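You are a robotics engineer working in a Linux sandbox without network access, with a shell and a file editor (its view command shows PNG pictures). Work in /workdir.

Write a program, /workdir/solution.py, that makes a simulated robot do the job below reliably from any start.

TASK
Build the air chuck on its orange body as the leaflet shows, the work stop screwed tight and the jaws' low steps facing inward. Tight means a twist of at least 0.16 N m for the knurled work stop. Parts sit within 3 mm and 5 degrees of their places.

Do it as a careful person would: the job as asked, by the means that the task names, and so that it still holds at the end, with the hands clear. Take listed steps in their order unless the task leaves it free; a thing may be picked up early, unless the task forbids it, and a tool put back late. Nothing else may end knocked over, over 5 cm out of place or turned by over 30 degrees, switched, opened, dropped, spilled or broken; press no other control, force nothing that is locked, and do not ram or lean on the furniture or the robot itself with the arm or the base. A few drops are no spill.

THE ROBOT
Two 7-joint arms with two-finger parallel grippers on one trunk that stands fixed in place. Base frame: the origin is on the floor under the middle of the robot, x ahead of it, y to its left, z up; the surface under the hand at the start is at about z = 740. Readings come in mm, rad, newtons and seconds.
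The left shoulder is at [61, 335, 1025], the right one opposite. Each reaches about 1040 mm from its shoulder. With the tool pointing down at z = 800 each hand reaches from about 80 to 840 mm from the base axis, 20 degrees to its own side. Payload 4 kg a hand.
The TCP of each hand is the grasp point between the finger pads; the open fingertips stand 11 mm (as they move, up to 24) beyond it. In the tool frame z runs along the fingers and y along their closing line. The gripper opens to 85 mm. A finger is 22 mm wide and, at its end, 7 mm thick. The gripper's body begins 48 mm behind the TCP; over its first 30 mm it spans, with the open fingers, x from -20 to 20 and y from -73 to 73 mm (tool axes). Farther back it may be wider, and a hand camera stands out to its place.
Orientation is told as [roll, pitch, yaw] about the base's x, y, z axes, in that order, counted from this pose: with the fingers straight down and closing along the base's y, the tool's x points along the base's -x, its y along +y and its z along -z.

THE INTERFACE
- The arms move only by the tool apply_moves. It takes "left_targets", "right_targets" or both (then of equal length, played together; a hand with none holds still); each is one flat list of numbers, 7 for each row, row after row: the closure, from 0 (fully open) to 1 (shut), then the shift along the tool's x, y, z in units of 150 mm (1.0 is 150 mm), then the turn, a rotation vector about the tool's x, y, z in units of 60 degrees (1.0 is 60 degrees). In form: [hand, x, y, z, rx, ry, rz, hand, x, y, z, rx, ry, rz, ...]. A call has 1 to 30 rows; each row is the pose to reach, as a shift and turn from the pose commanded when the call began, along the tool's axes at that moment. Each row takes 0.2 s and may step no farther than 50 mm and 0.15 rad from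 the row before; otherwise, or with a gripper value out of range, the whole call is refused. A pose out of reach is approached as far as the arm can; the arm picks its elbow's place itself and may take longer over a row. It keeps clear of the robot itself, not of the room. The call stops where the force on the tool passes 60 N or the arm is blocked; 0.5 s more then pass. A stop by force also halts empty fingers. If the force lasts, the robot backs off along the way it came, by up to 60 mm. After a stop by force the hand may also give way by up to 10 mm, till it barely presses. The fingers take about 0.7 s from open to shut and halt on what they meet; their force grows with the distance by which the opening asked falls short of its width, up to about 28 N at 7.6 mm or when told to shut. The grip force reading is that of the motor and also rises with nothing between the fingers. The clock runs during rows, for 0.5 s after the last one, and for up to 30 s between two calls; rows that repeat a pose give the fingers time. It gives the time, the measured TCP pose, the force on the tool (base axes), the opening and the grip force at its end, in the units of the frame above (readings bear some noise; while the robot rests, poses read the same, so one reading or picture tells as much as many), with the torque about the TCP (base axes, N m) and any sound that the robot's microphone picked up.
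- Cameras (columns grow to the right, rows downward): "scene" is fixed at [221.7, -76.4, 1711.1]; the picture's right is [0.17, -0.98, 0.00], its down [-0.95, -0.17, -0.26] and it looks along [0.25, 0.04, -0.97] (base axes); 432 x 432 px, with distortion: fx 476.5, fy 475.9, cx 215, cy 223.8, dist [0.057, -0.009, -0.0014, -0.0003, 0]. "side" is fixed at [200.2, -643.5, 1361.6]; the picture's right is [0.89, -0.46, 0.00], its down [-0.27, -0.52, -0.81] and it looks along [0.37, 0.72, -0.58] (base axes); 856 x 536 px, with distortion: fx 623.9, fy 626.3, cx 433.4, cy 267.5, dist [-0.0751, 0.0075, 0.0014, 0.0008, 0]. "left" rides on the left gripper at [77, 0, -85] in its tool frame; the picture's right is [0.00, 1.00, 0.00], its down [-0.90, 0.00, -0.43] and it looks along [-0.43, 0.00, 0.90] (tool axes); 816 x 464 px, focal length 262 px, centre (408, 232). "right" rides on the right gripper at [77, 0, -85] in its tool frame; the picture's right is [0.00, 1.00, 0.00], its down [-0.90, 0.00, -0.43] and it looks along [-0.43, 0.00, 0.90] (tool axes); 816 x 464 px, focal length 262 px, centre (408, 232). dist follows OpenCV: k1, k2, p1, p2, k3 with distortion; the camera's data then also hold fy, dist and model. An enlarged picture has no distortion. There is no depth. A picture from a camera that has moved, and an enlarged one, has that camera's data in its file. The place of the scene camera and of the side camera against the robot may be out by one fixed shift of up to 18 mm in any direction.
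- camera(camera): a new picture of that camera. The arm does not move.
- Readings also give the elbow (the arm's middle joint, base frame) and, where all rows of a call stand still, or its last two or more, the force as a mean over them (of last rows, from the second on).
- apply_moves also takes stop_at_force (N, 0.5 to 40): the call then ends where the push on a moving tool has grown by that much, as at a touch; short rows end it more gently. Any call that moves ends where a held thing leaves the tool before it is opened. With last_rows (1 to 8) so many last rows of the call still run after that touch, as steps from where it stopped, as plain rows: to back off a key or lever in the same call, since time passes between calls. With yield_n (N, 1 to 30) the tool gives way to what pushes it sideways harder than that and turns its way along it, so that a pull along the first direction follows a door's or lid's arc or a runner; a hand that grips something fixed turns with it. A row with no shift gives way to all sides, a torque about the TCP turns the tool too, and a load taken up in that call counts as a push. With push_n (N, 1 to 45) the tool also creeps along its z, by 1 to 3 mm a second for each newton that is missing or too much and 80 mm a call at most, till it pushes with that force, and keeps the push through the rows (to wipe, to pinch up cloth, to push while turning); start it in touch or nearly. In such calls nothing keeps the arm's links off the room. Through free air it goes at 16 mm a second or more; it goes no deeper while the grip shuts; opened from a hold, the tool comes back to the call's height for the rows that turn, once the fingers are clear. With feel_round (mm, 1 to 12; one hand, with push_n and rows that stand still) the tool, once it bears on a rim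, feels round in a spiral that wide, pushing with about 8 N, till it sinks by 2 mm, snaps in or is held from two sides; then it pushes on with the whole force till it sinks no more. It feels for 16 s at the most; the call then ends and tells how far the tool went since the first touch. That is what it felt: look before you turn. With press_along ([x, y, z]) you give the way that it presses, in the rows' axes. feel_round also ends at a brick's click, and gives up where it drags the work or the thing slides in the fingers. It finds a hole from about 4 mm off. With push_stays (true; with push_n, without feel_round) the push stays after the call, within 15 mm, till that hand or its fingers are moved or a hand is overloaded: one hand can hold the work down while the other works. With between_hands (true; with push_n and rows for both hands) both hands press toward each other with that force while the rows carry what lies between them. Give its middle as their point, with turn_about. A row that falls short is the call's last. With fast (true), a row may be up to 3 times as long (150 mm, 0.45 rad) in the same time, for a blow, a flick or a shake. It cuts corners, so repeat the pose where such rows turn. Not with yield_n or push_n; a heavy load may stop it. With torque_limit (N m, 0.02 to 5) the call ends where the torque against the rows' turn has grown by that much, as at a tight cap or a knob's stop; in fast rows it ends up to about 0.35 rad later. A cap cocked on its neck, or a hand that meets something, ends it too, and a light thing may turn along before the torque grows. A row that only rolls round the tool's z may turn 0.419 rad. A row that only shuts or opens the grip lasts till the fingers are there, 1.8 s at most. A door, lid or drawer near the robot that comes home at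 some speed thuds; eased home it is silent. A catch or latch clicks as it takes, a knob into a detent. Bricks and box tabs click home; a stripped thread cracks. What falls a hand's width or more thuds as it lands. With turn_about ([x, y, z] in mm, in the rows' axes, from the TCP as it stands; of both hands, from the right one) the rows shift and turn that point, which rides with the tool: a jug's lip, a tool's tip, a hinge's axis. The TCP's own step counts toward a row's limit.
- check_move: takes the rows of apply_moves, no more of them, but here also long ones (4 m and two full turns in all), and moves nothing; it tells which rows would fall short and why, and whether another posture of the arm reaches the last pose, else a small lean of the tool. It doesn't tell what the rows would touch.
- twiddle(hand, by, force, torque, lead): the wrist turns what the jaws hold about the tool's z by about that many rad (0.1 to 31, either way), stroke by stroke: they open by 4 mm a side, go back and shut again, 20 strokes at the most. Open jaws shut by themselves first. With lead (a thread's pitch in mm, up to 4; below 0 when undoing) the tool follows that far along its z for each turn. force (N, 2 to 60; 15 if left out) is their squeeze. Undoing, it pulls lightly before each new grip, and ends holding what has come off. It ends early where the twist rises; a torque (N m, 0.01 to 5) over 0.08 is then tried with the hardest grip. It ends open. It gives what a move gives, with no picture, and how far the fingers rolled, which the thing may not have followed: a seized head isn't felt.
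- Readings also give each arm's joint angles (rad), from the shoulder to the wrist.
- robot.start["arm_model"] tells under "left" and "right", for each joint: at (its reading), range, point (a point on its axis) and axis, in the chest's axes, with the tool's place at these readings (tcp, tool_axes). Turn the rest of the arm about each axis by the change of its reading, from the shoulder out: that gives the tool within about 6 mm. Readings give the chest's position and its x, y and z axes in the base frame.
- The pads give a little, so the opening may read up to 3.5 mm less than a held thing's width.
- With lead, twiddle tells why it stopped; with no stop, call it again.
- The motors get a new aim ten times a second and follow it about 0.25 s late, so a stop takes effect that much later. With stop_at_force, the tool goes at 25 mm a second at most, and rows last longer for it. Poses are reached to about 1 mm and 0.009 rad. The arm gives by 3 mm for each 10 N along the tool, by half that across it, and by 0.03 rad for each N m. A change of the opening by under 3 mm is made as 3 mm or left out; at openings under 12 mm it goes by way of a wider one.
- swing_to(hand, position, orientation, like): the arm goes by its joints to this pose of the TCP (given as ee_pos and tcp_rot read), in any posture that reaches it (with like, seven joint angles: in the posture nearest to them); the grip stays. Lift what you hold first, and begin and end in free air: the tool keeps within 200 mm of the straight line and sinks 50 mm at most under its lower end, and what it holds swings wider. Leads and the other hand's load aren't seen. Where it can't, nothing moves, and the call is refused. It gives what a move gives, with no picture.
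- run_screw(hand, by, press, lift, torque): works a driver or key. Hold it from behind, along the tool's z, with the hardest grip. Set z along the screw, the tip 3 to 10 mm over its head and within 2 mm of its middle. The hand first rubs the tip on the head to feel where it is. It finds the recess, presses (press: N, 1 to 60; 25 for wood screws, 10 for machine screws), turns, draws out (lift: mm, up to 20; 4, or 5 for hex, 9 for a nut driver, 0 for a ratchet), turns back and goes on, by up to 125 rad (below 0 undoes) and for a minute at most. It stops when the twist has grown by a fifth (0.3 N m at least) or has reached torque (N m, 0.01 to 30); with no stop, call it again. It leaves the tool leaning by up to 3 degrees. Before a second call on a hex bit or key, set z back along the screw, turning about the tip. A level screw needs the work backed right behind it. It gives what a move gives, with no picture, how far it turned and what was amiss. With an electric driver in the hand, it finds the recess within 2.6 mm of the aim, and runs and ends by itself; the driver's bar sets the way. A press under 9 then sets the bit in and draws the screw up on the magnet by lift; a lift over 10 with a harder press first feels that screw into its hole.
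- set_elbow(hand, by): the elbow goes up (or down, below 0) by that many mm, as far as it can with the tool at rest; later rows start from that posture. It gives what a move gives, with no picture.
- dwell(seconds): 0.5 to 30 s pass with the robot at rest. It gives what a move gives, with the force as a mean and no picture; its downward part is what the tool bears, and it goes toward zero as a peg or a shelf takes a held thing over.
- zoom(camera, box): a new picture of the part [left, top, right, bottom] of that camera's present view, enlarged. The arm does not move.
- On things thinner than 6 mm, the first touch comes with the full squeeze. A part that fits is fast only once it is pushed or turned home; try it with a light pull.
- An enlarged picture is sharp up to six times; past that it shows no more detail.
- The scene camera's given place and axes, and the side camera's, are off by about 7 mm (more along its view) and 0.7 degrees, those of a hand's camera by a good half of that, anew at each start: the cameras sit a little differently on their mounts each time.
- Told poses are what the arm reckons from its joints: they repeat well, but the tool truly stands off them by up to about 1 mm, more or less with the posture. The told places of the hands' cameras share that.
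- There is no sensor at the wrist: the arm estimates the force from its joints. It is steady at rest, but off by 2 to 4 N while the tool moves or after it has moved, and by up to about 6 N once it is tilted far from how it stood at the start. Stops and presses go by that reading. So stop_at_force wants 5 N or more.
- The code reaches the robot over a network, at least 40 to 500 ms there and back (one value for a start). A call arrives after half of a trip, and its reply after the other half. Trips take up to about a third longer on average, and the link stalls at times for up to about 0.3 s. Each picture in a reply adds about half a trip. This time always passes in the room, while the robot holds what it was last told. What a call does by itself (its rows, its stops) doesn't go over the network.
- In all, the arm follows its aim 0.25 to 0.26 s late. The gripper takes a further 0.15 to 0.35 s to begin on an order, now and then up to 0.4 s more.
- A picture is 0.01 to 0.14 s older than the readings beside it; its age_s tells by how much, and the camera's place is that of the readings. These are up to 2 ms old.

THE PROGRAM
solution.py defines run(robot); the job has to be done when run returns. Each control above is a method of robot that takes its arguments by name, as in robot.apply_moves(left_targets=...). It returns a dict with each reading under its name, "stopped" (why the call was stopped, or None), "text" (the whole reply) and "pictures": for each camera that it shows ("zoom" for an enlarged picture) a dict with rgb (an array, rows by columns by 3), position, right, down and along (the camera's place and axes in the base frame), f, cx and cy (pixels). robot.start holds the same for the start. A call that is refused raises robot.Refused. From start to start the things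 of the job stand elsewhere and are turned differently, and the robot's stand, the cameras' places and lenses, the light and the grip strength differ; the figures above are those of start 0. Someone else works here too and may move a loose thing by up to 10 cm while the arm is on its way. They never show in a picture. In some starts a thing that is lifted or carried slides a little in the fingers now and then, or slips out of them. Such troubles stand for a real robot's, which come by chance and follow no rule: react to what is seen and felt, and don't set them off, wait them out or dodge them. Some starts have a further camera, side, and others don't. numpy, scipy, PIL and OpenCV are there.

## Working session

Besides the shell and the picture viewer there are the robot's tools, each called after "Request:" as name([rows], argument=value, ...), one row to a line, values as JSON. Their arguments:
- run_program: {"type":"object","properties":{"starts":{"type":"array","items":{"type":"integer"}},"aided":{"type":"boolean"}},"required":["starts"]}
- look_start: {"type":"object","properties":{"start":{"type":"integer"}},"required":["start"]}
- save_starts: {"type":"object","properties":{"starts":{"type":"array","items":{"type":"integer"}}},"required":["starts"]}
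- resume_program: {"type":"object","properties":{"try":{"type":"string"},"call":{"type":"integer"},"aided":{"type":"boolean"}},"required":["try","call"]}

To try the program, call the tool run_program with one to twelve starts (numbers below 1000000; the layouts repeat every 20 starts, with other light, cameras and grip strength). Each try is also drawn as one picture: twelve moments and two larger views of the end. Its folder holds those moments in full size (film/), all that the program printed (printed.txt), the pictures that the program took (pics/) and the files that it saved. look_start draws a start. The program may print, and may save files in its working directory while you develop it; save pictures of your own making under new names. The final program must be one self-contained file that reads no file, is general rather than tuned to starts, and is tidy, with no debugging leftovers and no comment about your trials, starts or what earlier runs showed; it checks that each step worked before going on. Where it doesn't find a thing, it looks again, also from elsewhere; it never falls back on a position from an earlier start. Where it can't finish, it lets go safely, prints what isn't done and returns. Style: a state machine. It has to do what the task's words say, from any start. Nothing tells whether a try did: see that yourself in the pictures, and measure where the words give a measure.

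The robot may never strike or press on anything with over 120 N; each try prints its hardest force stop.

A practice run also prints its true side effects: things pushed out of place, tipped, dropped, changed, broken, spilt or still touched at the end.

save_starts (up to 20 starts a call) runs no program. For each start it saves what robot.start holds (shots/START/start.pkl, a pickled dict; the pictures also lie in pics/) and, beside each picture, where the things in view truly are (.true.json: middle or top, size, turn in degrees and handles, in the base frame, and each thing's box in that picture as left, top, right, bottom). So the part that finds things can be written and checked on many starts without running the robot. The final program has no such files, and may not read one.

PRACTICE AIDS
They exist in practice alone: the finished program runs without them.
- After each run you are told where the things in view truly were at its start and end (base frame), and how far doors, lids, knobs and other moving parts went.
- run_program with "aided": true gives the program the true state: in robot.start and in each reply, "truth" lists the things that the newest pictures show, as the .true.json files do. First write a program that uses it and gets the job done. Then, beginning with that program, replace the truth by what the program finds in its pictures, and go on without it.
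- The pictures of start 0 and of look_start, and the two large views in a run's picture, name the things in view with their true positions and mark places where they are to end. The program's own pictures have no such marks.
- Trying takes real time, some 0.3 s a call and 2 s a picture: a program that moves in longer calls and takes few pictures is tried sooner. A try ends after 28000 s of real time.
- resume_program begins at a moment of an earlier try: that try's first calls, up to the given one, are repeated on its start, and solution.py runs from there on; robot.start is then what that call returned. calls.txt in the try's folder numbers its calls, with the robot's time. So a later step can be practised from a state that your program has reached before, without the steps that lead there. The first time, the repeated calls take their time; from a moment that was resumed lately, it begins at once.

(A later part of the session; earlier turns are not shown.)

```bash
cd /workdir && cat src/e_plan.py
```

```text
# ---------------------------------------------------------------------------------- planning

@dataclass
class Kind:
    """A kind of part and how it is put in."""
    shape: Shape
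    width: float        # between the pads
    tips: float         # fingertips above the part's foot
    grips: int          # ways round in which the fingers take it
    seats: list         # in the body's frame
    lead: float         # how far above its seat the part meets the chuck
    hover: float        # how far above its seat it waits for the last look


def jaw_seats(radius, height):
    return [spin(k * TAU / 3) @ pose((radius, 0, height)) for k in range(3)]


KINDS = [Kind(PISTON, 20, 19.5, 12, [upright(0, 0, 30)], 47.3, 62),
         Kind(MASTER_JAW, 14, 18.5, 2, jaw_seats(JAW_CIRCLE, 30), 16, 32),
         Kind(COVER, 33.8, 15.5, 6, [upright(0, 0, 46)], 21, 46),
         Kind(WORK_STOP, 32, 3.5, 12, [upright(0, 0, 70)], 7.3, 22),
         Kind(TOP_JAW, 18, 9, 2, jaw_seats(JAW_CIRCLE + 3, 60), 8, 36)]


class Bench:
    """What is known of the table and the things on it."""

    def __init__(self):
        self.table = 740.0
        self.body = None
        self.loose = []
        self.seated = {}            # (index of the kind, index of the seat): fit
        self.plain = np.zeros((len(TableMap.XS), len(TableMap.YS)), bool)       # seen to hold nothing unknown

    @property
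    def step(self):
        """The index of the first kind that still has a free seat."""
        return next((step for step in range(len(KINDS)) if self.free_seats(step)), None)

    @property
    def kind(self):
        return KINDS[self.step]

    def free_seats(self, step):
        return [seat for seat in range(len(KINDS[step].seats)) if (step, seat) not in self.seated]

    def chuck(self):
        return [self.body, *self.seated.values()] if self.body else []

    def things(self, but=None):
        return [thing for thing in self.chuck() + self.loose if thing is not but]

    def missing(self):
        """The shapes of which fewer are known than the chuck still needs."""
        return [kind.shape for step, kind in enumerate(KINDS)
                if sum(part.shape is kind.shape for part in self.loose) < len(self.free_seats(step))]

    def forget(self, point, radius):
        self.loose = [part for part in self.loose if norm((part.middle - point)[:2]) > radius]

    def standing(self, part):
        return tilt_of(part.pose) < 0.05 and part.pose[2, 3] < self.table + 5

    def plausible(self, part):
        """Whether a fit is good enough to be a loose part.  A fallen one far from the chuck needs to be better."""
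        doubt = 0 if self.standing(part) else norm(part.middle - self.body.middle) / 2500
        twins = [other for other in self.seated.values() if other.shape is part.shape]
        return part.score > SEEN + doubt and all(norm(part.middle - twin.middle) > 8 for twin in twins)

    def on_chuck(self, part):
        return np.linalg.norm((part.points - self.body.middle)[:, :2], axis=1).min() < BODY.solids[1].hx

    def room(self, points, but=None):
        """How near the points come to any thing."""
        return min(thing.distance(points) for thing in self.things(but))

    def clearance(self, part):
        """How far a part is from the table and the chuck; negative where it sinks into them."""
        return min(part.points[:, 2].min() - self.table, *[thing.distance(part.points) for thing in self.chuck()])

    def bears(self, part):
        return abs(self.clearance(part)) < 4

    def settled(self, part, eye):
        """The part's pose, moved along the line of sight till it rests on something."""
        for _ in range(12):
            gap = self.clearance(part)
            if -2 < gap < 0.3:
                break
            part = Fit(part.shape, shifted(part.pose, (gap + 1) * unit(part.middle - eye)))
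        return part.pose

    def props(self, spot, size):
        """Whether something is near enough for a part at that spot to lean on it."""
        return any(norm((thing.middle - spot)[:2]) < thing.shape.radius + size for thing in self.things())

    def skyline(self, points):
        """How high anything may stand under each of the points."""
        heights = np.full(len(points), self.table + 40)
        for thing in self.things():
            over = np.linalg.norm(points[:, :2] - thing.middle[:2], axis=1) < thing.shape.radius + 12
            heights[over] = np.maximum(heights[over], thing.points[:, 2].max())
        return heights


@dataclass
class Move:
    """Taking one part with one hand, to a seat or (seat None) to a spot on the table."""
    arm: Arm
    part: Fit
    grip: np.ndarray            # the tool in the part's frame
    width: float                # between the pads
    margin: float               # room for each finger
    cost: float
    goal: np.ndarray = None
    seat: int = None
    exact: bool = True          # the pads lie on two faces, so the part keeps its attitude
    tries: int = 0

    @property
    def grasp(self):
        return self.part.pose @ self.grip

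    @property
    def held(self):
        return Fit(self.part.shape, self.arm.tool @ inverse(self.grip))

    def holds(self):
        fits = -5 < self.arm.opening - self.width < 2.5 if self.exact else self.arm.opening > 3
        return self.arm.asked == SHUT and fits

    def attitude(self, quarters):
        """The part tipped from upright by so many quarter turns about the closing line, which lies level."""
        return pitch(-quarters * QUARTER) @ spin(-np.arctan2(-self.grip[0, 1], self.grip[1, 1]))

    def above_goal(self, height):
        return self.goal @ pose((0, 0, height)) @ self.grip if self.seat is not None else raised(self.goal @ self.grip, height)

    def gap(self):
        """How far the held part is above its goal."""
        return self.held.pose[2, 3] - self.goal[2, 3]


class Planner:
    """Finds and ranks the ways to bring a part nearer to its seat."""
    STEEPEST = 0.95             # slant of the tool

    def __init__(self, bench, arms):
        self.bench, self.arms = bench, arms
        self.unknown, self.inland = TableMap.depth(~bench.plain), TableMap.depth(bench.plain)

    def moves(self, parts):
        """Yields moves straight to a seat first, then those that stand a part up or bring it within reach."""
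        yield from sorted((move for part in parts for move in self.seatings(part)), key=lambda move: move.cost)
        for ways in (self.regrips, self.pinches):
            pickups = sorted((found for part in parts for found in ways(part)), key=lambda found: found[0].cost)
            for pickup, attitude in islice(pickups, 60):
                yield from islice(self.set_downs(pickup, attitude), 2)

    def judge(self, arm, tool, width, part, lift=45):
        """The cost of a pose of the hand, infinite if it can't be taken, and the room round the hand."""
        if slant_of(tool) > self.STEEPEST or not (arm.reaches(tool) and arm.reaches(raised(tool, lift))):
            return np.inf, 0
        points = apply(tool, hand_points(round(width)))
        heights = points[:, 2] - self.bench.table
        room = self.bench.room(points, but=part) if heights.min() > 1.5 else 0
        overhang = max(0, (self.unknown[TableMap.cells(points)] - 0.4 * heights).max())
        return (0.5 * max(0, 12 - room) + overhang / 3 + arm.strain(tool) if room > 1 else np.inf), room

    def pickups(self, part, grip, width):
        for arm in self.arms:
            cost, room = self.judge(arm, part.pose @ grip, width, part)
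            if cost < np.inf:
                yield Move(arm, part, grip, width, float(np.clip(room / 2, 2, 6)), cost)

    def carriage(self, move, goal):
        """The cost of the way from where the part is to its goal."""
        return 0.25 * abs(move.arm.twist(goal @ move.grip) - move.arm.twist(move.grasp)) + norm((goal - move.part.pose)[:2, 3]) / 300

    def seatings(self, part):
        bench, kind = self.bench, self.bench.kind
        goals = [(seat, bench.body.pose @ kind.seats[seat] @ spin(turn)) for seat in bench.free_seats(bench.step)
                 for turn in np.arange(0, TAU - 0.01, kind.shape.period or TAU / 12)]
        goals = [(seat, goal) for seat, goal in goals if in_seat(part, goal, kind)] or goals
        for turn in np.arange(kind.grips) * TAU / kind.grips:
            grip = pointing_down(0, 0, kind.tips + tip_reach(kind.width), turn)
            for move, (seat, goal) in product(self.pickups(part, grip, kind.width), goals):
                cost, _ = self.judge(move.arm, goal @ grip, kind.width, part, kind.hover + 8)
                if cost < np.inf:
                    yield replace(move, goal=goal, seat=seat, cost=move.cost + cost + self.carriage(move, goal))

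    @staticmethod
    def faces(part):
        """Yields the pairs of faces that the pads can take: their middle, their distance and points all over one."""
        level = np.arctan2(part.pose[2, 1], part.pose[2, 0])
        for prism in part.shape.solids:
            if prism.hy is None:
                sides = [(level + k * TAU / 12, prism.hx, 4) for k in range(12)]
            else:
                sides = [(k * QUARTER, *[(prism.hy, prism.hx), (prism.hx, prism.hy)][k % 2]) for k in range(4)]
            rise = (prism.z1 - prism.z0) / 2
            for turn, half, breadth in sides:
                site = prism.frame @ upright(0, 0, prism.z0 + rise, turn)
                if 6 < half < 30 and abs((part.pose @ site)[2, 1]) < 0.75:
                    face = list(product(np.arange(0.5 - breadth, breadth), [0], np.arange(0.5 - rise, rise)))
                    yield site, 2 * half, apply(site, face)

    def regrips(self, part):
        """Yields pickups by two faces, each with an attitude in which it can set the part down."""
        shape = part.shape
        for (site, width, face), angle in product(self.faces(part), np.arange(-24, 24) * TAU / 48):
            if slant_of(part.pose @ site @ pitch(angle) @ DOWN) > self.STEEPEST:
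                continue
            tip, best = tip_reach(width), {}
            for depth, aside in product((10, 6, 3, 1, -1, -3), (0, -3, 3, -7, 7)):
                grip = site @ pitch(angle) @ DOWN @ pose((aside, 0, depth - tip))
                x, _, z = apply(inverse(grip), face).T
                area = np.sum((abs(x) < 10) & (z < tip - 1))
                hand = apply(grip, hand_points(round(width + 3)))
                if area < 35 or Fit(shape, np.eye(4)).distance(hand) < 0.9:
                    continue
                for move, quarters in product(self.pickups(part, grip, width), range(-2, 3)):
                    slant = abs(angle - quarters * QUARTER)
                    lowest = apply(shape.resting(move.attitude(quarters), np.zeros(3)), hand)[:, 2].min()
                    cost = move.cost + 100 * abs(quarters) + 4 * slant + 600 / area + 6 / max(lowest, 1)
                    key = move.arm, quarters
                    if slant < self.STEEPEST and lowest > 1.5 and (key not in best or cost < best[key].cost):
                        best[key] = replace(move, cost=cost)
            yield from ((move, move.attitude(quarters)) for (_, quarters), move in best.items())

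    def pinches(self, part):
        """Yields pickups from above by whatever stands out, for a part that offers no two faces."""
        points = part.points
        for yaw, depth in product(np.arange(24) * TAU / 24, (22, 16, 10)):
            tips = points[:, 2].max() - depth
            upper = points[points[:, 2] > tips]
            site = upright(*upper.mean(0)[:2], tips, yaw)
            x, y, _ = apply(inverse(site), upper).T
            y = y[abs(x) < 13]
            if len(y) and np.ptp(y) < OPEN - 14:
                grip = inverse(part.pose) @ site @ pointing_down(0, y.min() + np.ptp(y) / 2, tip_reach(np.ptp(y)))
                for move in self.pickups(part, grip, np.ptp(y)):
                    yield replace(move, exact=False, cost=move.cost + move.width - depth), pose(turn=turn_of(part.pose))

    def clear_spots(self, part, arms):
        """The roomiest spots on the table that the arms reach with ease."""
        bench = self.bench
        spots = np.stack(np.meshgrid(TableMap.XS[::6], TableMap.YS[::6], bench.table, indexing="ij"), -1)[:, :, 0]
        gaps = np.min([np.linalg.norm(spots - thing.middle, axis=2) - thing.shape.radius for thing in bench.things(part)]
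                      + [self.inland[::6, ::6]], axis=0) - part.shape.radius
        merit = np.minimum(gaps, 90) + 200 - np.linalg.norm(spots - (part.middle + bench.body.middle) / 2, axis=2) / 8
        for arm in arms:
            merit -= np.maximum(0, abs(np.linalg.norm((spots - arm.shoulder)[..., :2], axis=2) - 490) - 130)
        return [spot for spot, _ in islice(peaks(merit * (gaps > 8), spots, 0, lambda _: 45), 8)]

    def set_downs(self, move, attitude):
        """The ways to set a held part on the table, the best first for the hand that takes it next."""
        shape, slant, found = move.part.shape, attitude[0, 2] * QUARTER / 2, []
        nearest = min(self.arms, key=lambda arm: norm(arm.shoulder - self.bench.body.middle))
        taker = nearest if tilt_of(attitude) < 0.01 else move.arm
        for spot, yaw in product(self.clear_spots(move.part, (move.arm, taker)), np.arange(16) * TAU / 16):
            goal = shape.resting(spin(yaw) @ attitude, spot)
            cost, _ = self.judge(move.arm, goal @ move.grip, move.width, move.part)
            if cost < np.inf and not close(shape.aligned(goal, move.part.pose), move.part.pose, 30, 0.15):
                retake = upright(*spot[:2], spot[2] + 20, yaw) @ pitch(slant) @ backed(DOWN, tip_reach(move.width))
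                later = min(self.judge(taker, retake @ spin(turn), move.width, move.part)[0] for turn in (0, np.pi))
                found.append(replace(move, goal=goal, seat=None, cost=cost + min(later, 60) + self.carriage(move, goal)))
        return sorted(found, key=lambda move: move.cost)


def in_seat(part, goal, kind):
    """Whether a part stands in that seat, or straight above it on what leads into it."""
    miss = inverse(goal) @ kind.shape.aligned(part.pose, goal)
    return norm(miss[:2, 3]) < 2.5 and miss[2, 3] < kind.lead + 2 and tilt_of(miss) < 0.07 and abs(yaw_of(miss)) < 0.07
```

```bash
cd /workdir && cat src/f_job.py
```

```text
# --------------------------------------------------------------------------------------- job

THREAD_PITCH = 1.25
TIGHTENING = (0.3, 0.25, 0.21)      # N m, the lower ones where the fingers slip; the task asks for 0.16
PATIENCE = 30                       # setbacks before the job is given up
RESTING_TILTS = np.radians((0, 90, 104, 154, 180))
ALL_TILTS = np.radians(np.arange(0, 181, 15))
ROLLS = (-0.7, -0.35, 0.35, 0.7, np.pi)
STANDING = (0.005, 0.005, 0.3, 15, 15, 2)       # how far a fit may turn and shift from its guess
LYING = (0.15, 0.15, 0.3, 15, 15, 8)


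class Job:
    """The state machine: each state is a method that returns the next one, or raises a Fault."""

    def __init__(self, robot):
        self.robot = robot
        self.arms = [Arm(robot, "left"), Arm(robot, "right")]
        self.bench = Bench()
        self.body_seen_by = {}
        self.move = None
        self.setbacks = 0
        self.stalls, self.tight = 0, False          # of the work stop

    def run(self):
        state = self.calibrate
        while state:
            if self.setbacks > PATIENCE:
                state = self.give_up
            try:
                state = state()
            except (Fault, self.robot.Refused) as fault:
                print(f"Setback in {state.__name__}: {fault}")
                self.setbacks += 1
                state = self.recover

    # getting about

    def make_way_for(self, arm):
        """Takes the other hand up and aside."""
        other = self.arms[arm is self.arms[0]]
        rest = np.array([400, other.side * 400, self.bench.table + 290])
        if norm(other.position - rest) > 60:
            other.rise_to(self.bench.table + 180)
            other.go(other.wound(rest, np.clip(other.twist(other.tool), 0.5, 3.5)), 45)

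    def travel(self, arm, target, load=None):
        """Up, across and down, no higher than it takes to clear what stands on the table."""
        self.make_way_for(arm)
        points = hand_points(round(max(arm.asked, arm.opening)))
        if load:
            points = np.vstack([points, apply(inverse(arm.tool), load.points)])
        way = [arm.commanded, *arm.path(target)]
        levels = np.array([tool[2, 3] + max(0, (self.bench.skyline(hand) + 12 - hand[:, 2]).max())
                           for tool, hand in ((tool, apply(tool, points)) for tool in way)])
        apart = abs(np.arange(len(way)) - np.arange(len(way))[:, None])
        levels = (levels - 28 * np.maximum(apart - 1, 0)).max(1)
        arm.rise_to(levels[0])
        arm.follow([arm.leaning(raised(tool, level - tool[2, 3])) for tool, level in zip(way[1:], levels[1:])])
        if levels[-1] > target[2, 3] + 1:
            arm.go(target, 10, stop_at_force=10)

    def overlook(self, arm, x, y, twist=0.5):
        self.travel(arm, arm.leaning(arm.wound((x, y, self.bench.table + 310), twist)))

    def vantages(self):
        """Yields hands that overlook the table, each time from another place."""
        for arm in sorted(self.arms, key=lambda arm: abs(arm.position[1])):
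            if arm.position[2] > self.bench.table + 250:
                yield arm
        for x, y, twist in ((590, 150, 0.4), (420, 170, 0.4), (560, 340, 0.5), (480, 20, 1.4), (400, 360, 0.1), (620, 230, 2.5)):
            for arm in self.arms[::-1]:
                self.overlook(arm, x, arm.side * y, twist)
                yield arm

    # finding parts

    def polish(self, view, fit):
        """Tries a fit rolled, turned over, nearer and farther, for as long as that suits the picture clearly better."""
        for _ in range(4):
            guesses = [turned(fit.pose, angle * axis, fit.middle) for axis in fit.pose[:3, :3].T for angle in ROLLS]
            guesses += [shifted(fit.pose, depth * unit(fit.middle - view.eye)) for depth in (-6, 0, 6, 12)]
            rivals = filter(self.bench.bears, view.search(fit.shape, guesses, 8, LYING, keep=len(guesses)))
            rival = next(rivals, fit)
            if view.evidence(rival) < view.evidence(fit) + 12:
                break
            fit = rival
        return fit

    def identify(self, arm, spot, standing, fallen):
        """Notes the part at a spot: one of the shapes that may stand there, or of those that may lie there anyhow."""
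        def fits(shapes, tilts, step, spread):
            for shape in shapes:
                guesses = [shape.resting(attitude, spot) for attitude in shape.attitudes(tilts, step)]
                likely = view.likeliest(shape, guesses, 0.9 * size, min(3 + len(guesses) // 25, 30))
                settled = [bench.settled(fit, view.eye) for fit in likely]
                yield from filter(bench.bears, view.search(shape, settled, 4, spread, keep=len(settled)))

        bench, size = self.bench, max(shape.radius for shape in standing + fallen)
        view = arm.zoom(spot + (0, 0, 15), size + 24, bench.chuck())
        found = [*fits(standing, [0], QUARTER, STANDING), *fits(fallen, RESTING_TILTS, QUARTER, LYING)]
        if bench.props(spot, size) and not any(fit.score > 0.75 for fit in found):
            found += fits(fallen, ALL_TILTS[:4] if COVER in fallen else ALL_TILTS, 0.3, LYING)
        found.sort(key=view.evidence, reverse=True)
        found += [self.polish(view, fit) for fit in found[:4] if fit.shape in fallen and 0.38 < fit.score < 0.85]
        best = max(found, key=view.evidence, default=None)
        if best and bench.plausible(best):
            bench.loose = [part for part in bench.loose if norm(part.middle - best.middle) > 14] + [best]

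    def search_table(self, arm):
        bench, chart = self.bench, TableMap(arm.look(), self.bench.table, 15)
        bare = chart.bare(bench.body.middle)
        blots = chart.blots(chart.plain(bare, bench.things()))
        for spot, radius in sorted(blots, key=lambda blot: norm(blot[0] - bench.body.middle)):
            foot = chart.view.on_level(chart.view.project(spot), bench.table)
            if bench.missing() and not chart.view.hidden(foot[None], bench.loose, 4)[0]:
                shapes = [COVER] if radius > 30 else [PISTON, MASTER_JAW, WORK_STOP, TOP_JAW]
                fallen = [shape for shape in shapes if self.setbacks and shape in bench.missing()]
                self.identify(arm, np.r_[spot[:2], bench.table], shapes, fallen)
        bench.plain |= chart.plain(bare, bench.things())

    def search_chuck(self, arm):
        """Looks for a part that has come to lie on the chuck or against it."""
        bench, shape = self.bench, self.bench.kind.shape
        top = bench.body.pose[:3, 3] + (0, 0, 48)
        for spot in arm.zoom(top, 115, bench.things()).strange_spots(top + (0, 0, 15), 100, shape.radius):
            if shape in bench.missing():
                self.identify(arm, spot - (0, 0, 15), [], [shape])

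    # states: getting ready

    def calibrate(self):
        for arm in self.arms:
            if arm.mount is arm.told_mount:
                if self.setbacks:
                    self.overlook(arm, 380 + 50 * (self.setbacks % 4), arm.side * 200)
                arm.calibrate()
        return self.find_body

    def find_body(self):
        bench = self.bench
        for arm in self.vantages():
            for spot in TableMap(arm.look(), bench.table, 40).orange_spots():
                view = arm.zoom(spot, BODY.radius + 45)
                guesses = [upright(*spot[:2], bench.table, turn) for turn in BODY.turns(0.2)]
                fit = view.search(BODY, guesses, 45, (*STANDING[:5], 10))[0]
                if fit.score > 0.7:
                    bench.body, bench.table = fit, fit.pose[2, 3]
                    return self.survey
        raise Fault("the orange body is not to be seen")

    def survey(self):
        """Looks over the table till every part that is still needed has been seen."""
        bench = self.bench
        for arm in self.vantages():
            self.search_table(arm)
            if self.body_seen_by and bench.kind.shape in bench.missing() and norm((arm.position - bench.body.middle)[:2]) < 220:
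                self.search_chuck(arm)
            if not bench.missing():
                break
        if not any(part.shape is bench.kind.shape for part in bench.loose):
            self.setbacks += PATIENCE // 4
            raise Fault(f"no {bench.kind.shape.name} is to be seen")
        return self.choose

    def level(self):
        """Looks at the body from two sides: the lean that turns with the hand is the camera's."""
        bench, sights = self.bench, []
        arm = next(arm for arm in self.arms if arm not in self.body_seen_by)
        for twist in (0.5, 0.5 + np.pi):
            self.travel(arm, arm.leaning(arm.wound(bench.body.middle + (0, 0, 115), twist) @ pose((-20, 0, 0))))
            view = arm.zoom(bench.body.middle, 80)
            fit = view.search(BODY, [bench.body.pose], 10, (0.03, 0.03, 0.05, 8, 8, 8))[0]
            if fit.score < 0.45:
                raise Fault(f"the {arm.name} camera does not show the body clearly")
            sights.append((arm.tool.copy(), inverse(view.camera) @ fit.pose, lean_of(fit.pose)))
        (first, _, lean), (_, _, opposite) = sights
        arm.mount = turned(arm.mount, (opposite - lean) / 2 @ first[:3, :3], finger_pads(OPEN).middle)
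        self.body_seen_by[arm] = between(*(tool @ arm.mount @ seen for tool, seen, _ in sights), 0.5)
        bench.body, bench.table = Fit(BODY, self.body_seen_by[arm]), self.body_seen_by[arm][2, 3]
        return self.choose

    def choose(self):
        """Decides which part to take next, with which hand, and where to."""
        bench = self.bench
        if len(self.body_seen_by) < len(self.arms):
            return self.level
        if bench.step is None:
            return self.inspect
        parts = [part for part in bench.loose if part.shape is bench.kind.shape]
        if not parts:
            return self.survey
        moves = Planner(bench, self.arms).moves(list(filter(bench.on_chuck, parts)) or parts)
        self.move = next(filter(self.possible, moves), None)
        if not self.move:
            bench.loose = [part for part in bench.loose if part.shape is not bench.kind.shape]
            self.setbacks += PATIENCE // 4
            raise Fault(f"no {bench.kind.shape.name} can be taken where it lies")
        self.setbacks += self.move.seat is None
        return self.pick

    def possible(self, move):
        """Slanted poses can run a joint to its end, so the robot is asked about them."""
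        grasp, place = move.grasp, move.goal @ move.grip
        if max(slant_of(grasp), slant_of(place)) < 0.1:
            return True
        self.make_way_for(move.arm)
        return move.arm.can_pass(backed(grasp, 50), grasp, raised(grasp, 60), raised(place, 60), place, backed(place, 50))

    # states: handling a part

    def clear_of(self, part, tool):
        """The tool drawn back along its fingers till their tips are above the part."""
        top = max(part.points[:, 2].max(), self.bench.table + 40)
        return backed(tool, min((top + 14 - tool[2, 3]) / -tool[2, 2] + tip_reach(0), 65))

    def pick(self):
        """Looks at the part from close above, and takes it."""
        move, bench, arm, shape = self.move, self.bench, self.move.arm, self.move.part.shape
        arm.asked = move.width + 2 * move.margin
        above = pointing_down(*move.grasp[:3, 3], yaw_of(move.grasp @ DOWN))
        self.travel(arm, arm.leaning(self.clear_of(move.part, above)))
        bench.forget(move.part.middle, 1)
        view = arm.zoom(move.part.middle, shape.radius + 8, bench.chuck())
        fit = view.search(shape, [move.part.pose], 12, STANDING if bench.standing(move.part) else LYING)[0]
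        if self.setbacks:
            fit = self.polish(view, fit)
        if not bench.plausible(fit):
            raise Fault(f"the {shape.name} is no longer where it was")
        fit.pose = shape.aligned(fit.pose, move.part.pose)
        if not close(fit.pose, move.part.pose, 20, 0.2):
            bench.loose.append(fit)
            self.move = None
            raise Fault(f"the {shape.name} lies otherwise than it seemed")
        move.part = fit
        arm.go(self.clear_of(move.part, move.grasp), stop_at_force=15)
        arm.go(move.grasp, 5, stop_at_force=8)
        arm.set_fingers(SHUT)
        self.check_hold()
        if move.seat is not None and in_seat(move.part, move.goal, bench.kind):
            move.goal = shape.aligned(move.goal, move.part.pose)
            return self.screw if shape is WORK_STOP else self.insert
        return self.carry

    def check_hold(self):
        if not self.move.holds():
            raise Fault(f"the fingers do not hold the {self.move.part.shape.name}")

    def carry(self):
        move = self.move
        height = 25 if move.seat is None else self.bench.kind.hover
        self.travel(move.arm, move.above_goal(height), move.held)
        self.check_hold()
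        return self.set_down if move.seat is None else self.aim

    def measure_hold(self):
        """Finds how the part sits between the pads, where it may have slid or swung."""
        move, arm, shape = self.move, self.move.arm, self.move.part.shape
        view = arm.zoom(move.held.middle, shape.radius + 8)
        pads = arm.tool @ pose((0, 0, tip_reach(move.width) - 6))
        starts = (pads @ pose((0, 0, slide), (0, swing, 0)) @ inverse(pads) @ move.held.pose
                  for swing, slide in product((0, -0.2, 0.2), (0, 3, 6)))
        fit = view.confirm(shape, starts, (0.01, 0.1, 0.02, 3, 0.5, 3), pads)
        if fit.score > SEEN:
            move.grip = inverse(fit.pose) @ arm.tool
        return fit.score > SEEN

    def set_down(self):
        """Puts the part on the table.  One that is not sure to stay as it was put is looked for anew."""
        move, arm = self.move, self.move.arm
        steady = move.exact and self.measure_hold()
        arm.send(arm.path(move.above_goal(12), move.above_goal(-1.5), step=3), stop_at_force=6)
        self.check_hold()
        self.let_go()
        self.move = None
        if steady:
            self.bench.loose.append(Fit(move.part.shape, move.goal))
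            return self.choose
        self.overlook(arm, *arm.position[:2])
        return self.survey

    def aim(self):
        """Measures the part in the fingers and the chuck below it with the same camera, and lines them up."""
        move, bench, arm, kind = self.move, self.bench, self.move.arm, self.bench.kind
        if not self.measure_hold():
            raise Fault(f"the {kind.shape.name} is not to be seen in the fingers")
        view = arm.zoom(bench.body.middle, 75, [move.held, *bench.seated.values()])
        body = view.refine(BODY, self.body_seen_by[arm], (0.002, 0.002, 0.002, 0.7, 0.7, 0.4), slack=2)
        move.goal = kind.shape.aligned(body.pose @ kind.seats[move.seat], move.held.pose)
        if bench.room(apply(move.above_goal(0), hand_points(round(move.width)))) < 0:
            raise Fault(f"the {kind.shape.name} sits askew in the fingers")
        arm.go(move.above_goal(move.gap() - 2))
        arm.go(move.above_goal(kind.lead + 3), 5, stop_at_force=8)
        return self.insert

    def insert(self):
        """Lowers the part into its seat, or the work stop onto its stud.  A chamfer may halt the first push."""
        move, arm, kind = self.move, self.move.arm, self.bench.kind
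        depth = kind.lead if kind.shape is WORK_STOP else 0
        target = move.above_goal(depth - 2)
        for _ in range(2):
            way = arm.path(target, step=2.5)
            arm.send(way + 2 * way[-1:], stop_at_force=10)
            self.check_hold()
            if move.gap() < depth + 2:
                return self.screw if kind.shape is WORK_STOP else self.release
            target = raised(arm.commanded, depth - 2 - move.gap())
        raise Fault(f"the {kind.shape.name} does not go in")

    def screw(self):
        """Turns the work stop down as far as one call goes; takes it off again if it will not run."""
        move = self.move
        if self.stalls >= 2 and move.gap() > 1.5:
            self.stalls = 0
            move.arm.twiddle(-31.0, lead=-THREAD_PITCH)
            move.arm.set_fingers(SHUT)
            return self.carry
        move.part = move.held
        move.arm.twiddle(25.0, torque=TIGHTENING[min(self.stalls, 2)], lead=THREAD_PITCH)
        self.tight = "torque asked for" in (move.arm.stopped or "")
        return self.release

    def let_go(self):
        move, arm = self.move, self.move.arm
        arm.set_fingers(max(arm.opening, move.width + 6))
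        arm.go(self.clear_of(Fit(move.part.shape, move.goal), arm.commanded), 10)

    def release(self):
        self.let_go()
        return self.check

    def see_seated(self, arm, shape, seat, known):
        """The part as it is seen in its seat, or some way above it."""
        view = arm.zoom(apply(seat, shape.middle), shape.radius + 8, known)
        starts = (raised(seat, height) for height in (0, 2.5, 5, 7.5))
        fit = view.confirm(shape, starts, (0.05, 0.05, 0.05, 2, 2, 2))
        if fit.score < SEEN:
            raise Fault(f"the {shape.name} is not to be seen in its place")
        return fit

    def check(self):
        """Looks whether the part is home.  If it is not, it counts as loose where it stands."""
        move, bench, shape = self.move, self.bench, self.move.part.shape
        fit = self.see_seated(move.arm, shape, move.goal, bench.chuck())
        if close(shape.aligned(fit.pose, move.goal), move.goal, 1.8, 0.06) and (self.tight or shape is not WORK_STOP):
            bench.seated[bench.step, move.seat] = Fit(shape, move.goal)
        else:
            stalled = shape is not WORK_STOP or fit.pose[2, 3] > move.part.pose[2, 3] - 0.8
            self.stalls += stalled and shape is WORK_STOP
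            self.setbacks += stalled
            bench.loose.append(fit)
        self.move = None
        return self.choose

    # states: trouble, and the end

    def recover(self):
        """Tries again with a part that is still held; else looks afresh at what lies round the hand."""
        move, bench = self.move, self.bench
        for arm in self.arms:
            if arm.at_limit:
                arm.straighten()
        if not bench.body:
            return self.calibrate
        if not move:
            return self.choose
        if move.holds():
            move.tries += 1
            if move.tries >= 3:
                ways = Planner(bench, self.arms).set_downs(replace(move, part=move.held, tries=0), move.attitude(0))
                self.move = ways[self.setbacks % len(ways[:4])] if ways else move
            return self.carry
        self.move, arm = None, move.arm
        bench.forget(arm.position, 110)
        arm.set_fingers(max(arm.opening, move.width) + 6)
        arm.send(arm.path(backed(arm.commanded, 15), step=5))
        self.overlook(arm, *arm.position[:2])
        return self.survey

    def inspect(self):
        """A last look at the parts on top of the finished chuck."""
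        bench = self.bench
        arm = min(self.arms, key=lambda arm: norm(arm.position - bench.body.middle))
        self.travel(arm, arm.leaning(arm.wound(bench.body.middle + (0, 0, 190), np.clip(arm.twist(arm.tool), 0.5, 5.5))))
        for key, part in list(bench.seated.items()):
            if part.shape in (WORK_STOP, TOP_JAW):
                del bench.seated[key]
                fit = self.see_seated(arm, part.shape, part.pose, bench.chuck())
                if not close(part.shape.aligned(fit.pose, part.pose), part.pose, 3, 0.08):
                    raise Fault(f"the {part.shape.name} has left its place")
                bench.seated[key] = part
        return self.finish

    def finish(self):
        for arm in self.arms:
            self.make_way_for(arm)
        print("The chuck is built: all parts are in their places and the work stop is tight.")

    def give_up(self):
        """Sets down what is held, takes the hands away and tells what is left to do."""
        for arm in self.arms:
            try:
                if arm.asked == SHUT and arm.opening > 2:
                    drop = self.bench.table + 15 - arm.position[2]
                    arm.send(arm.path(raised(arm.commanded, drop), step=10)[:30], stop_at_force=8)
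                arm.set_fingers(arm.opening + 8)
                arm.rise_to(self.bench.table + 200)
            except (Fault, self.robot.Refused) as fault:
                print(f"The {arm.name} hand could not be taken away: {fault}")
        left = [f"{len(seats)} x {kind.shape.name}" for step, kind in enumerate(KINDS) if (seats := self.bench.free_seats(step))]
        print("Not done. Still to be put in or made fast:", ", ".join(left) or "nothing, but the last look failed")


def run(robot):
    Job(robot).run()
```

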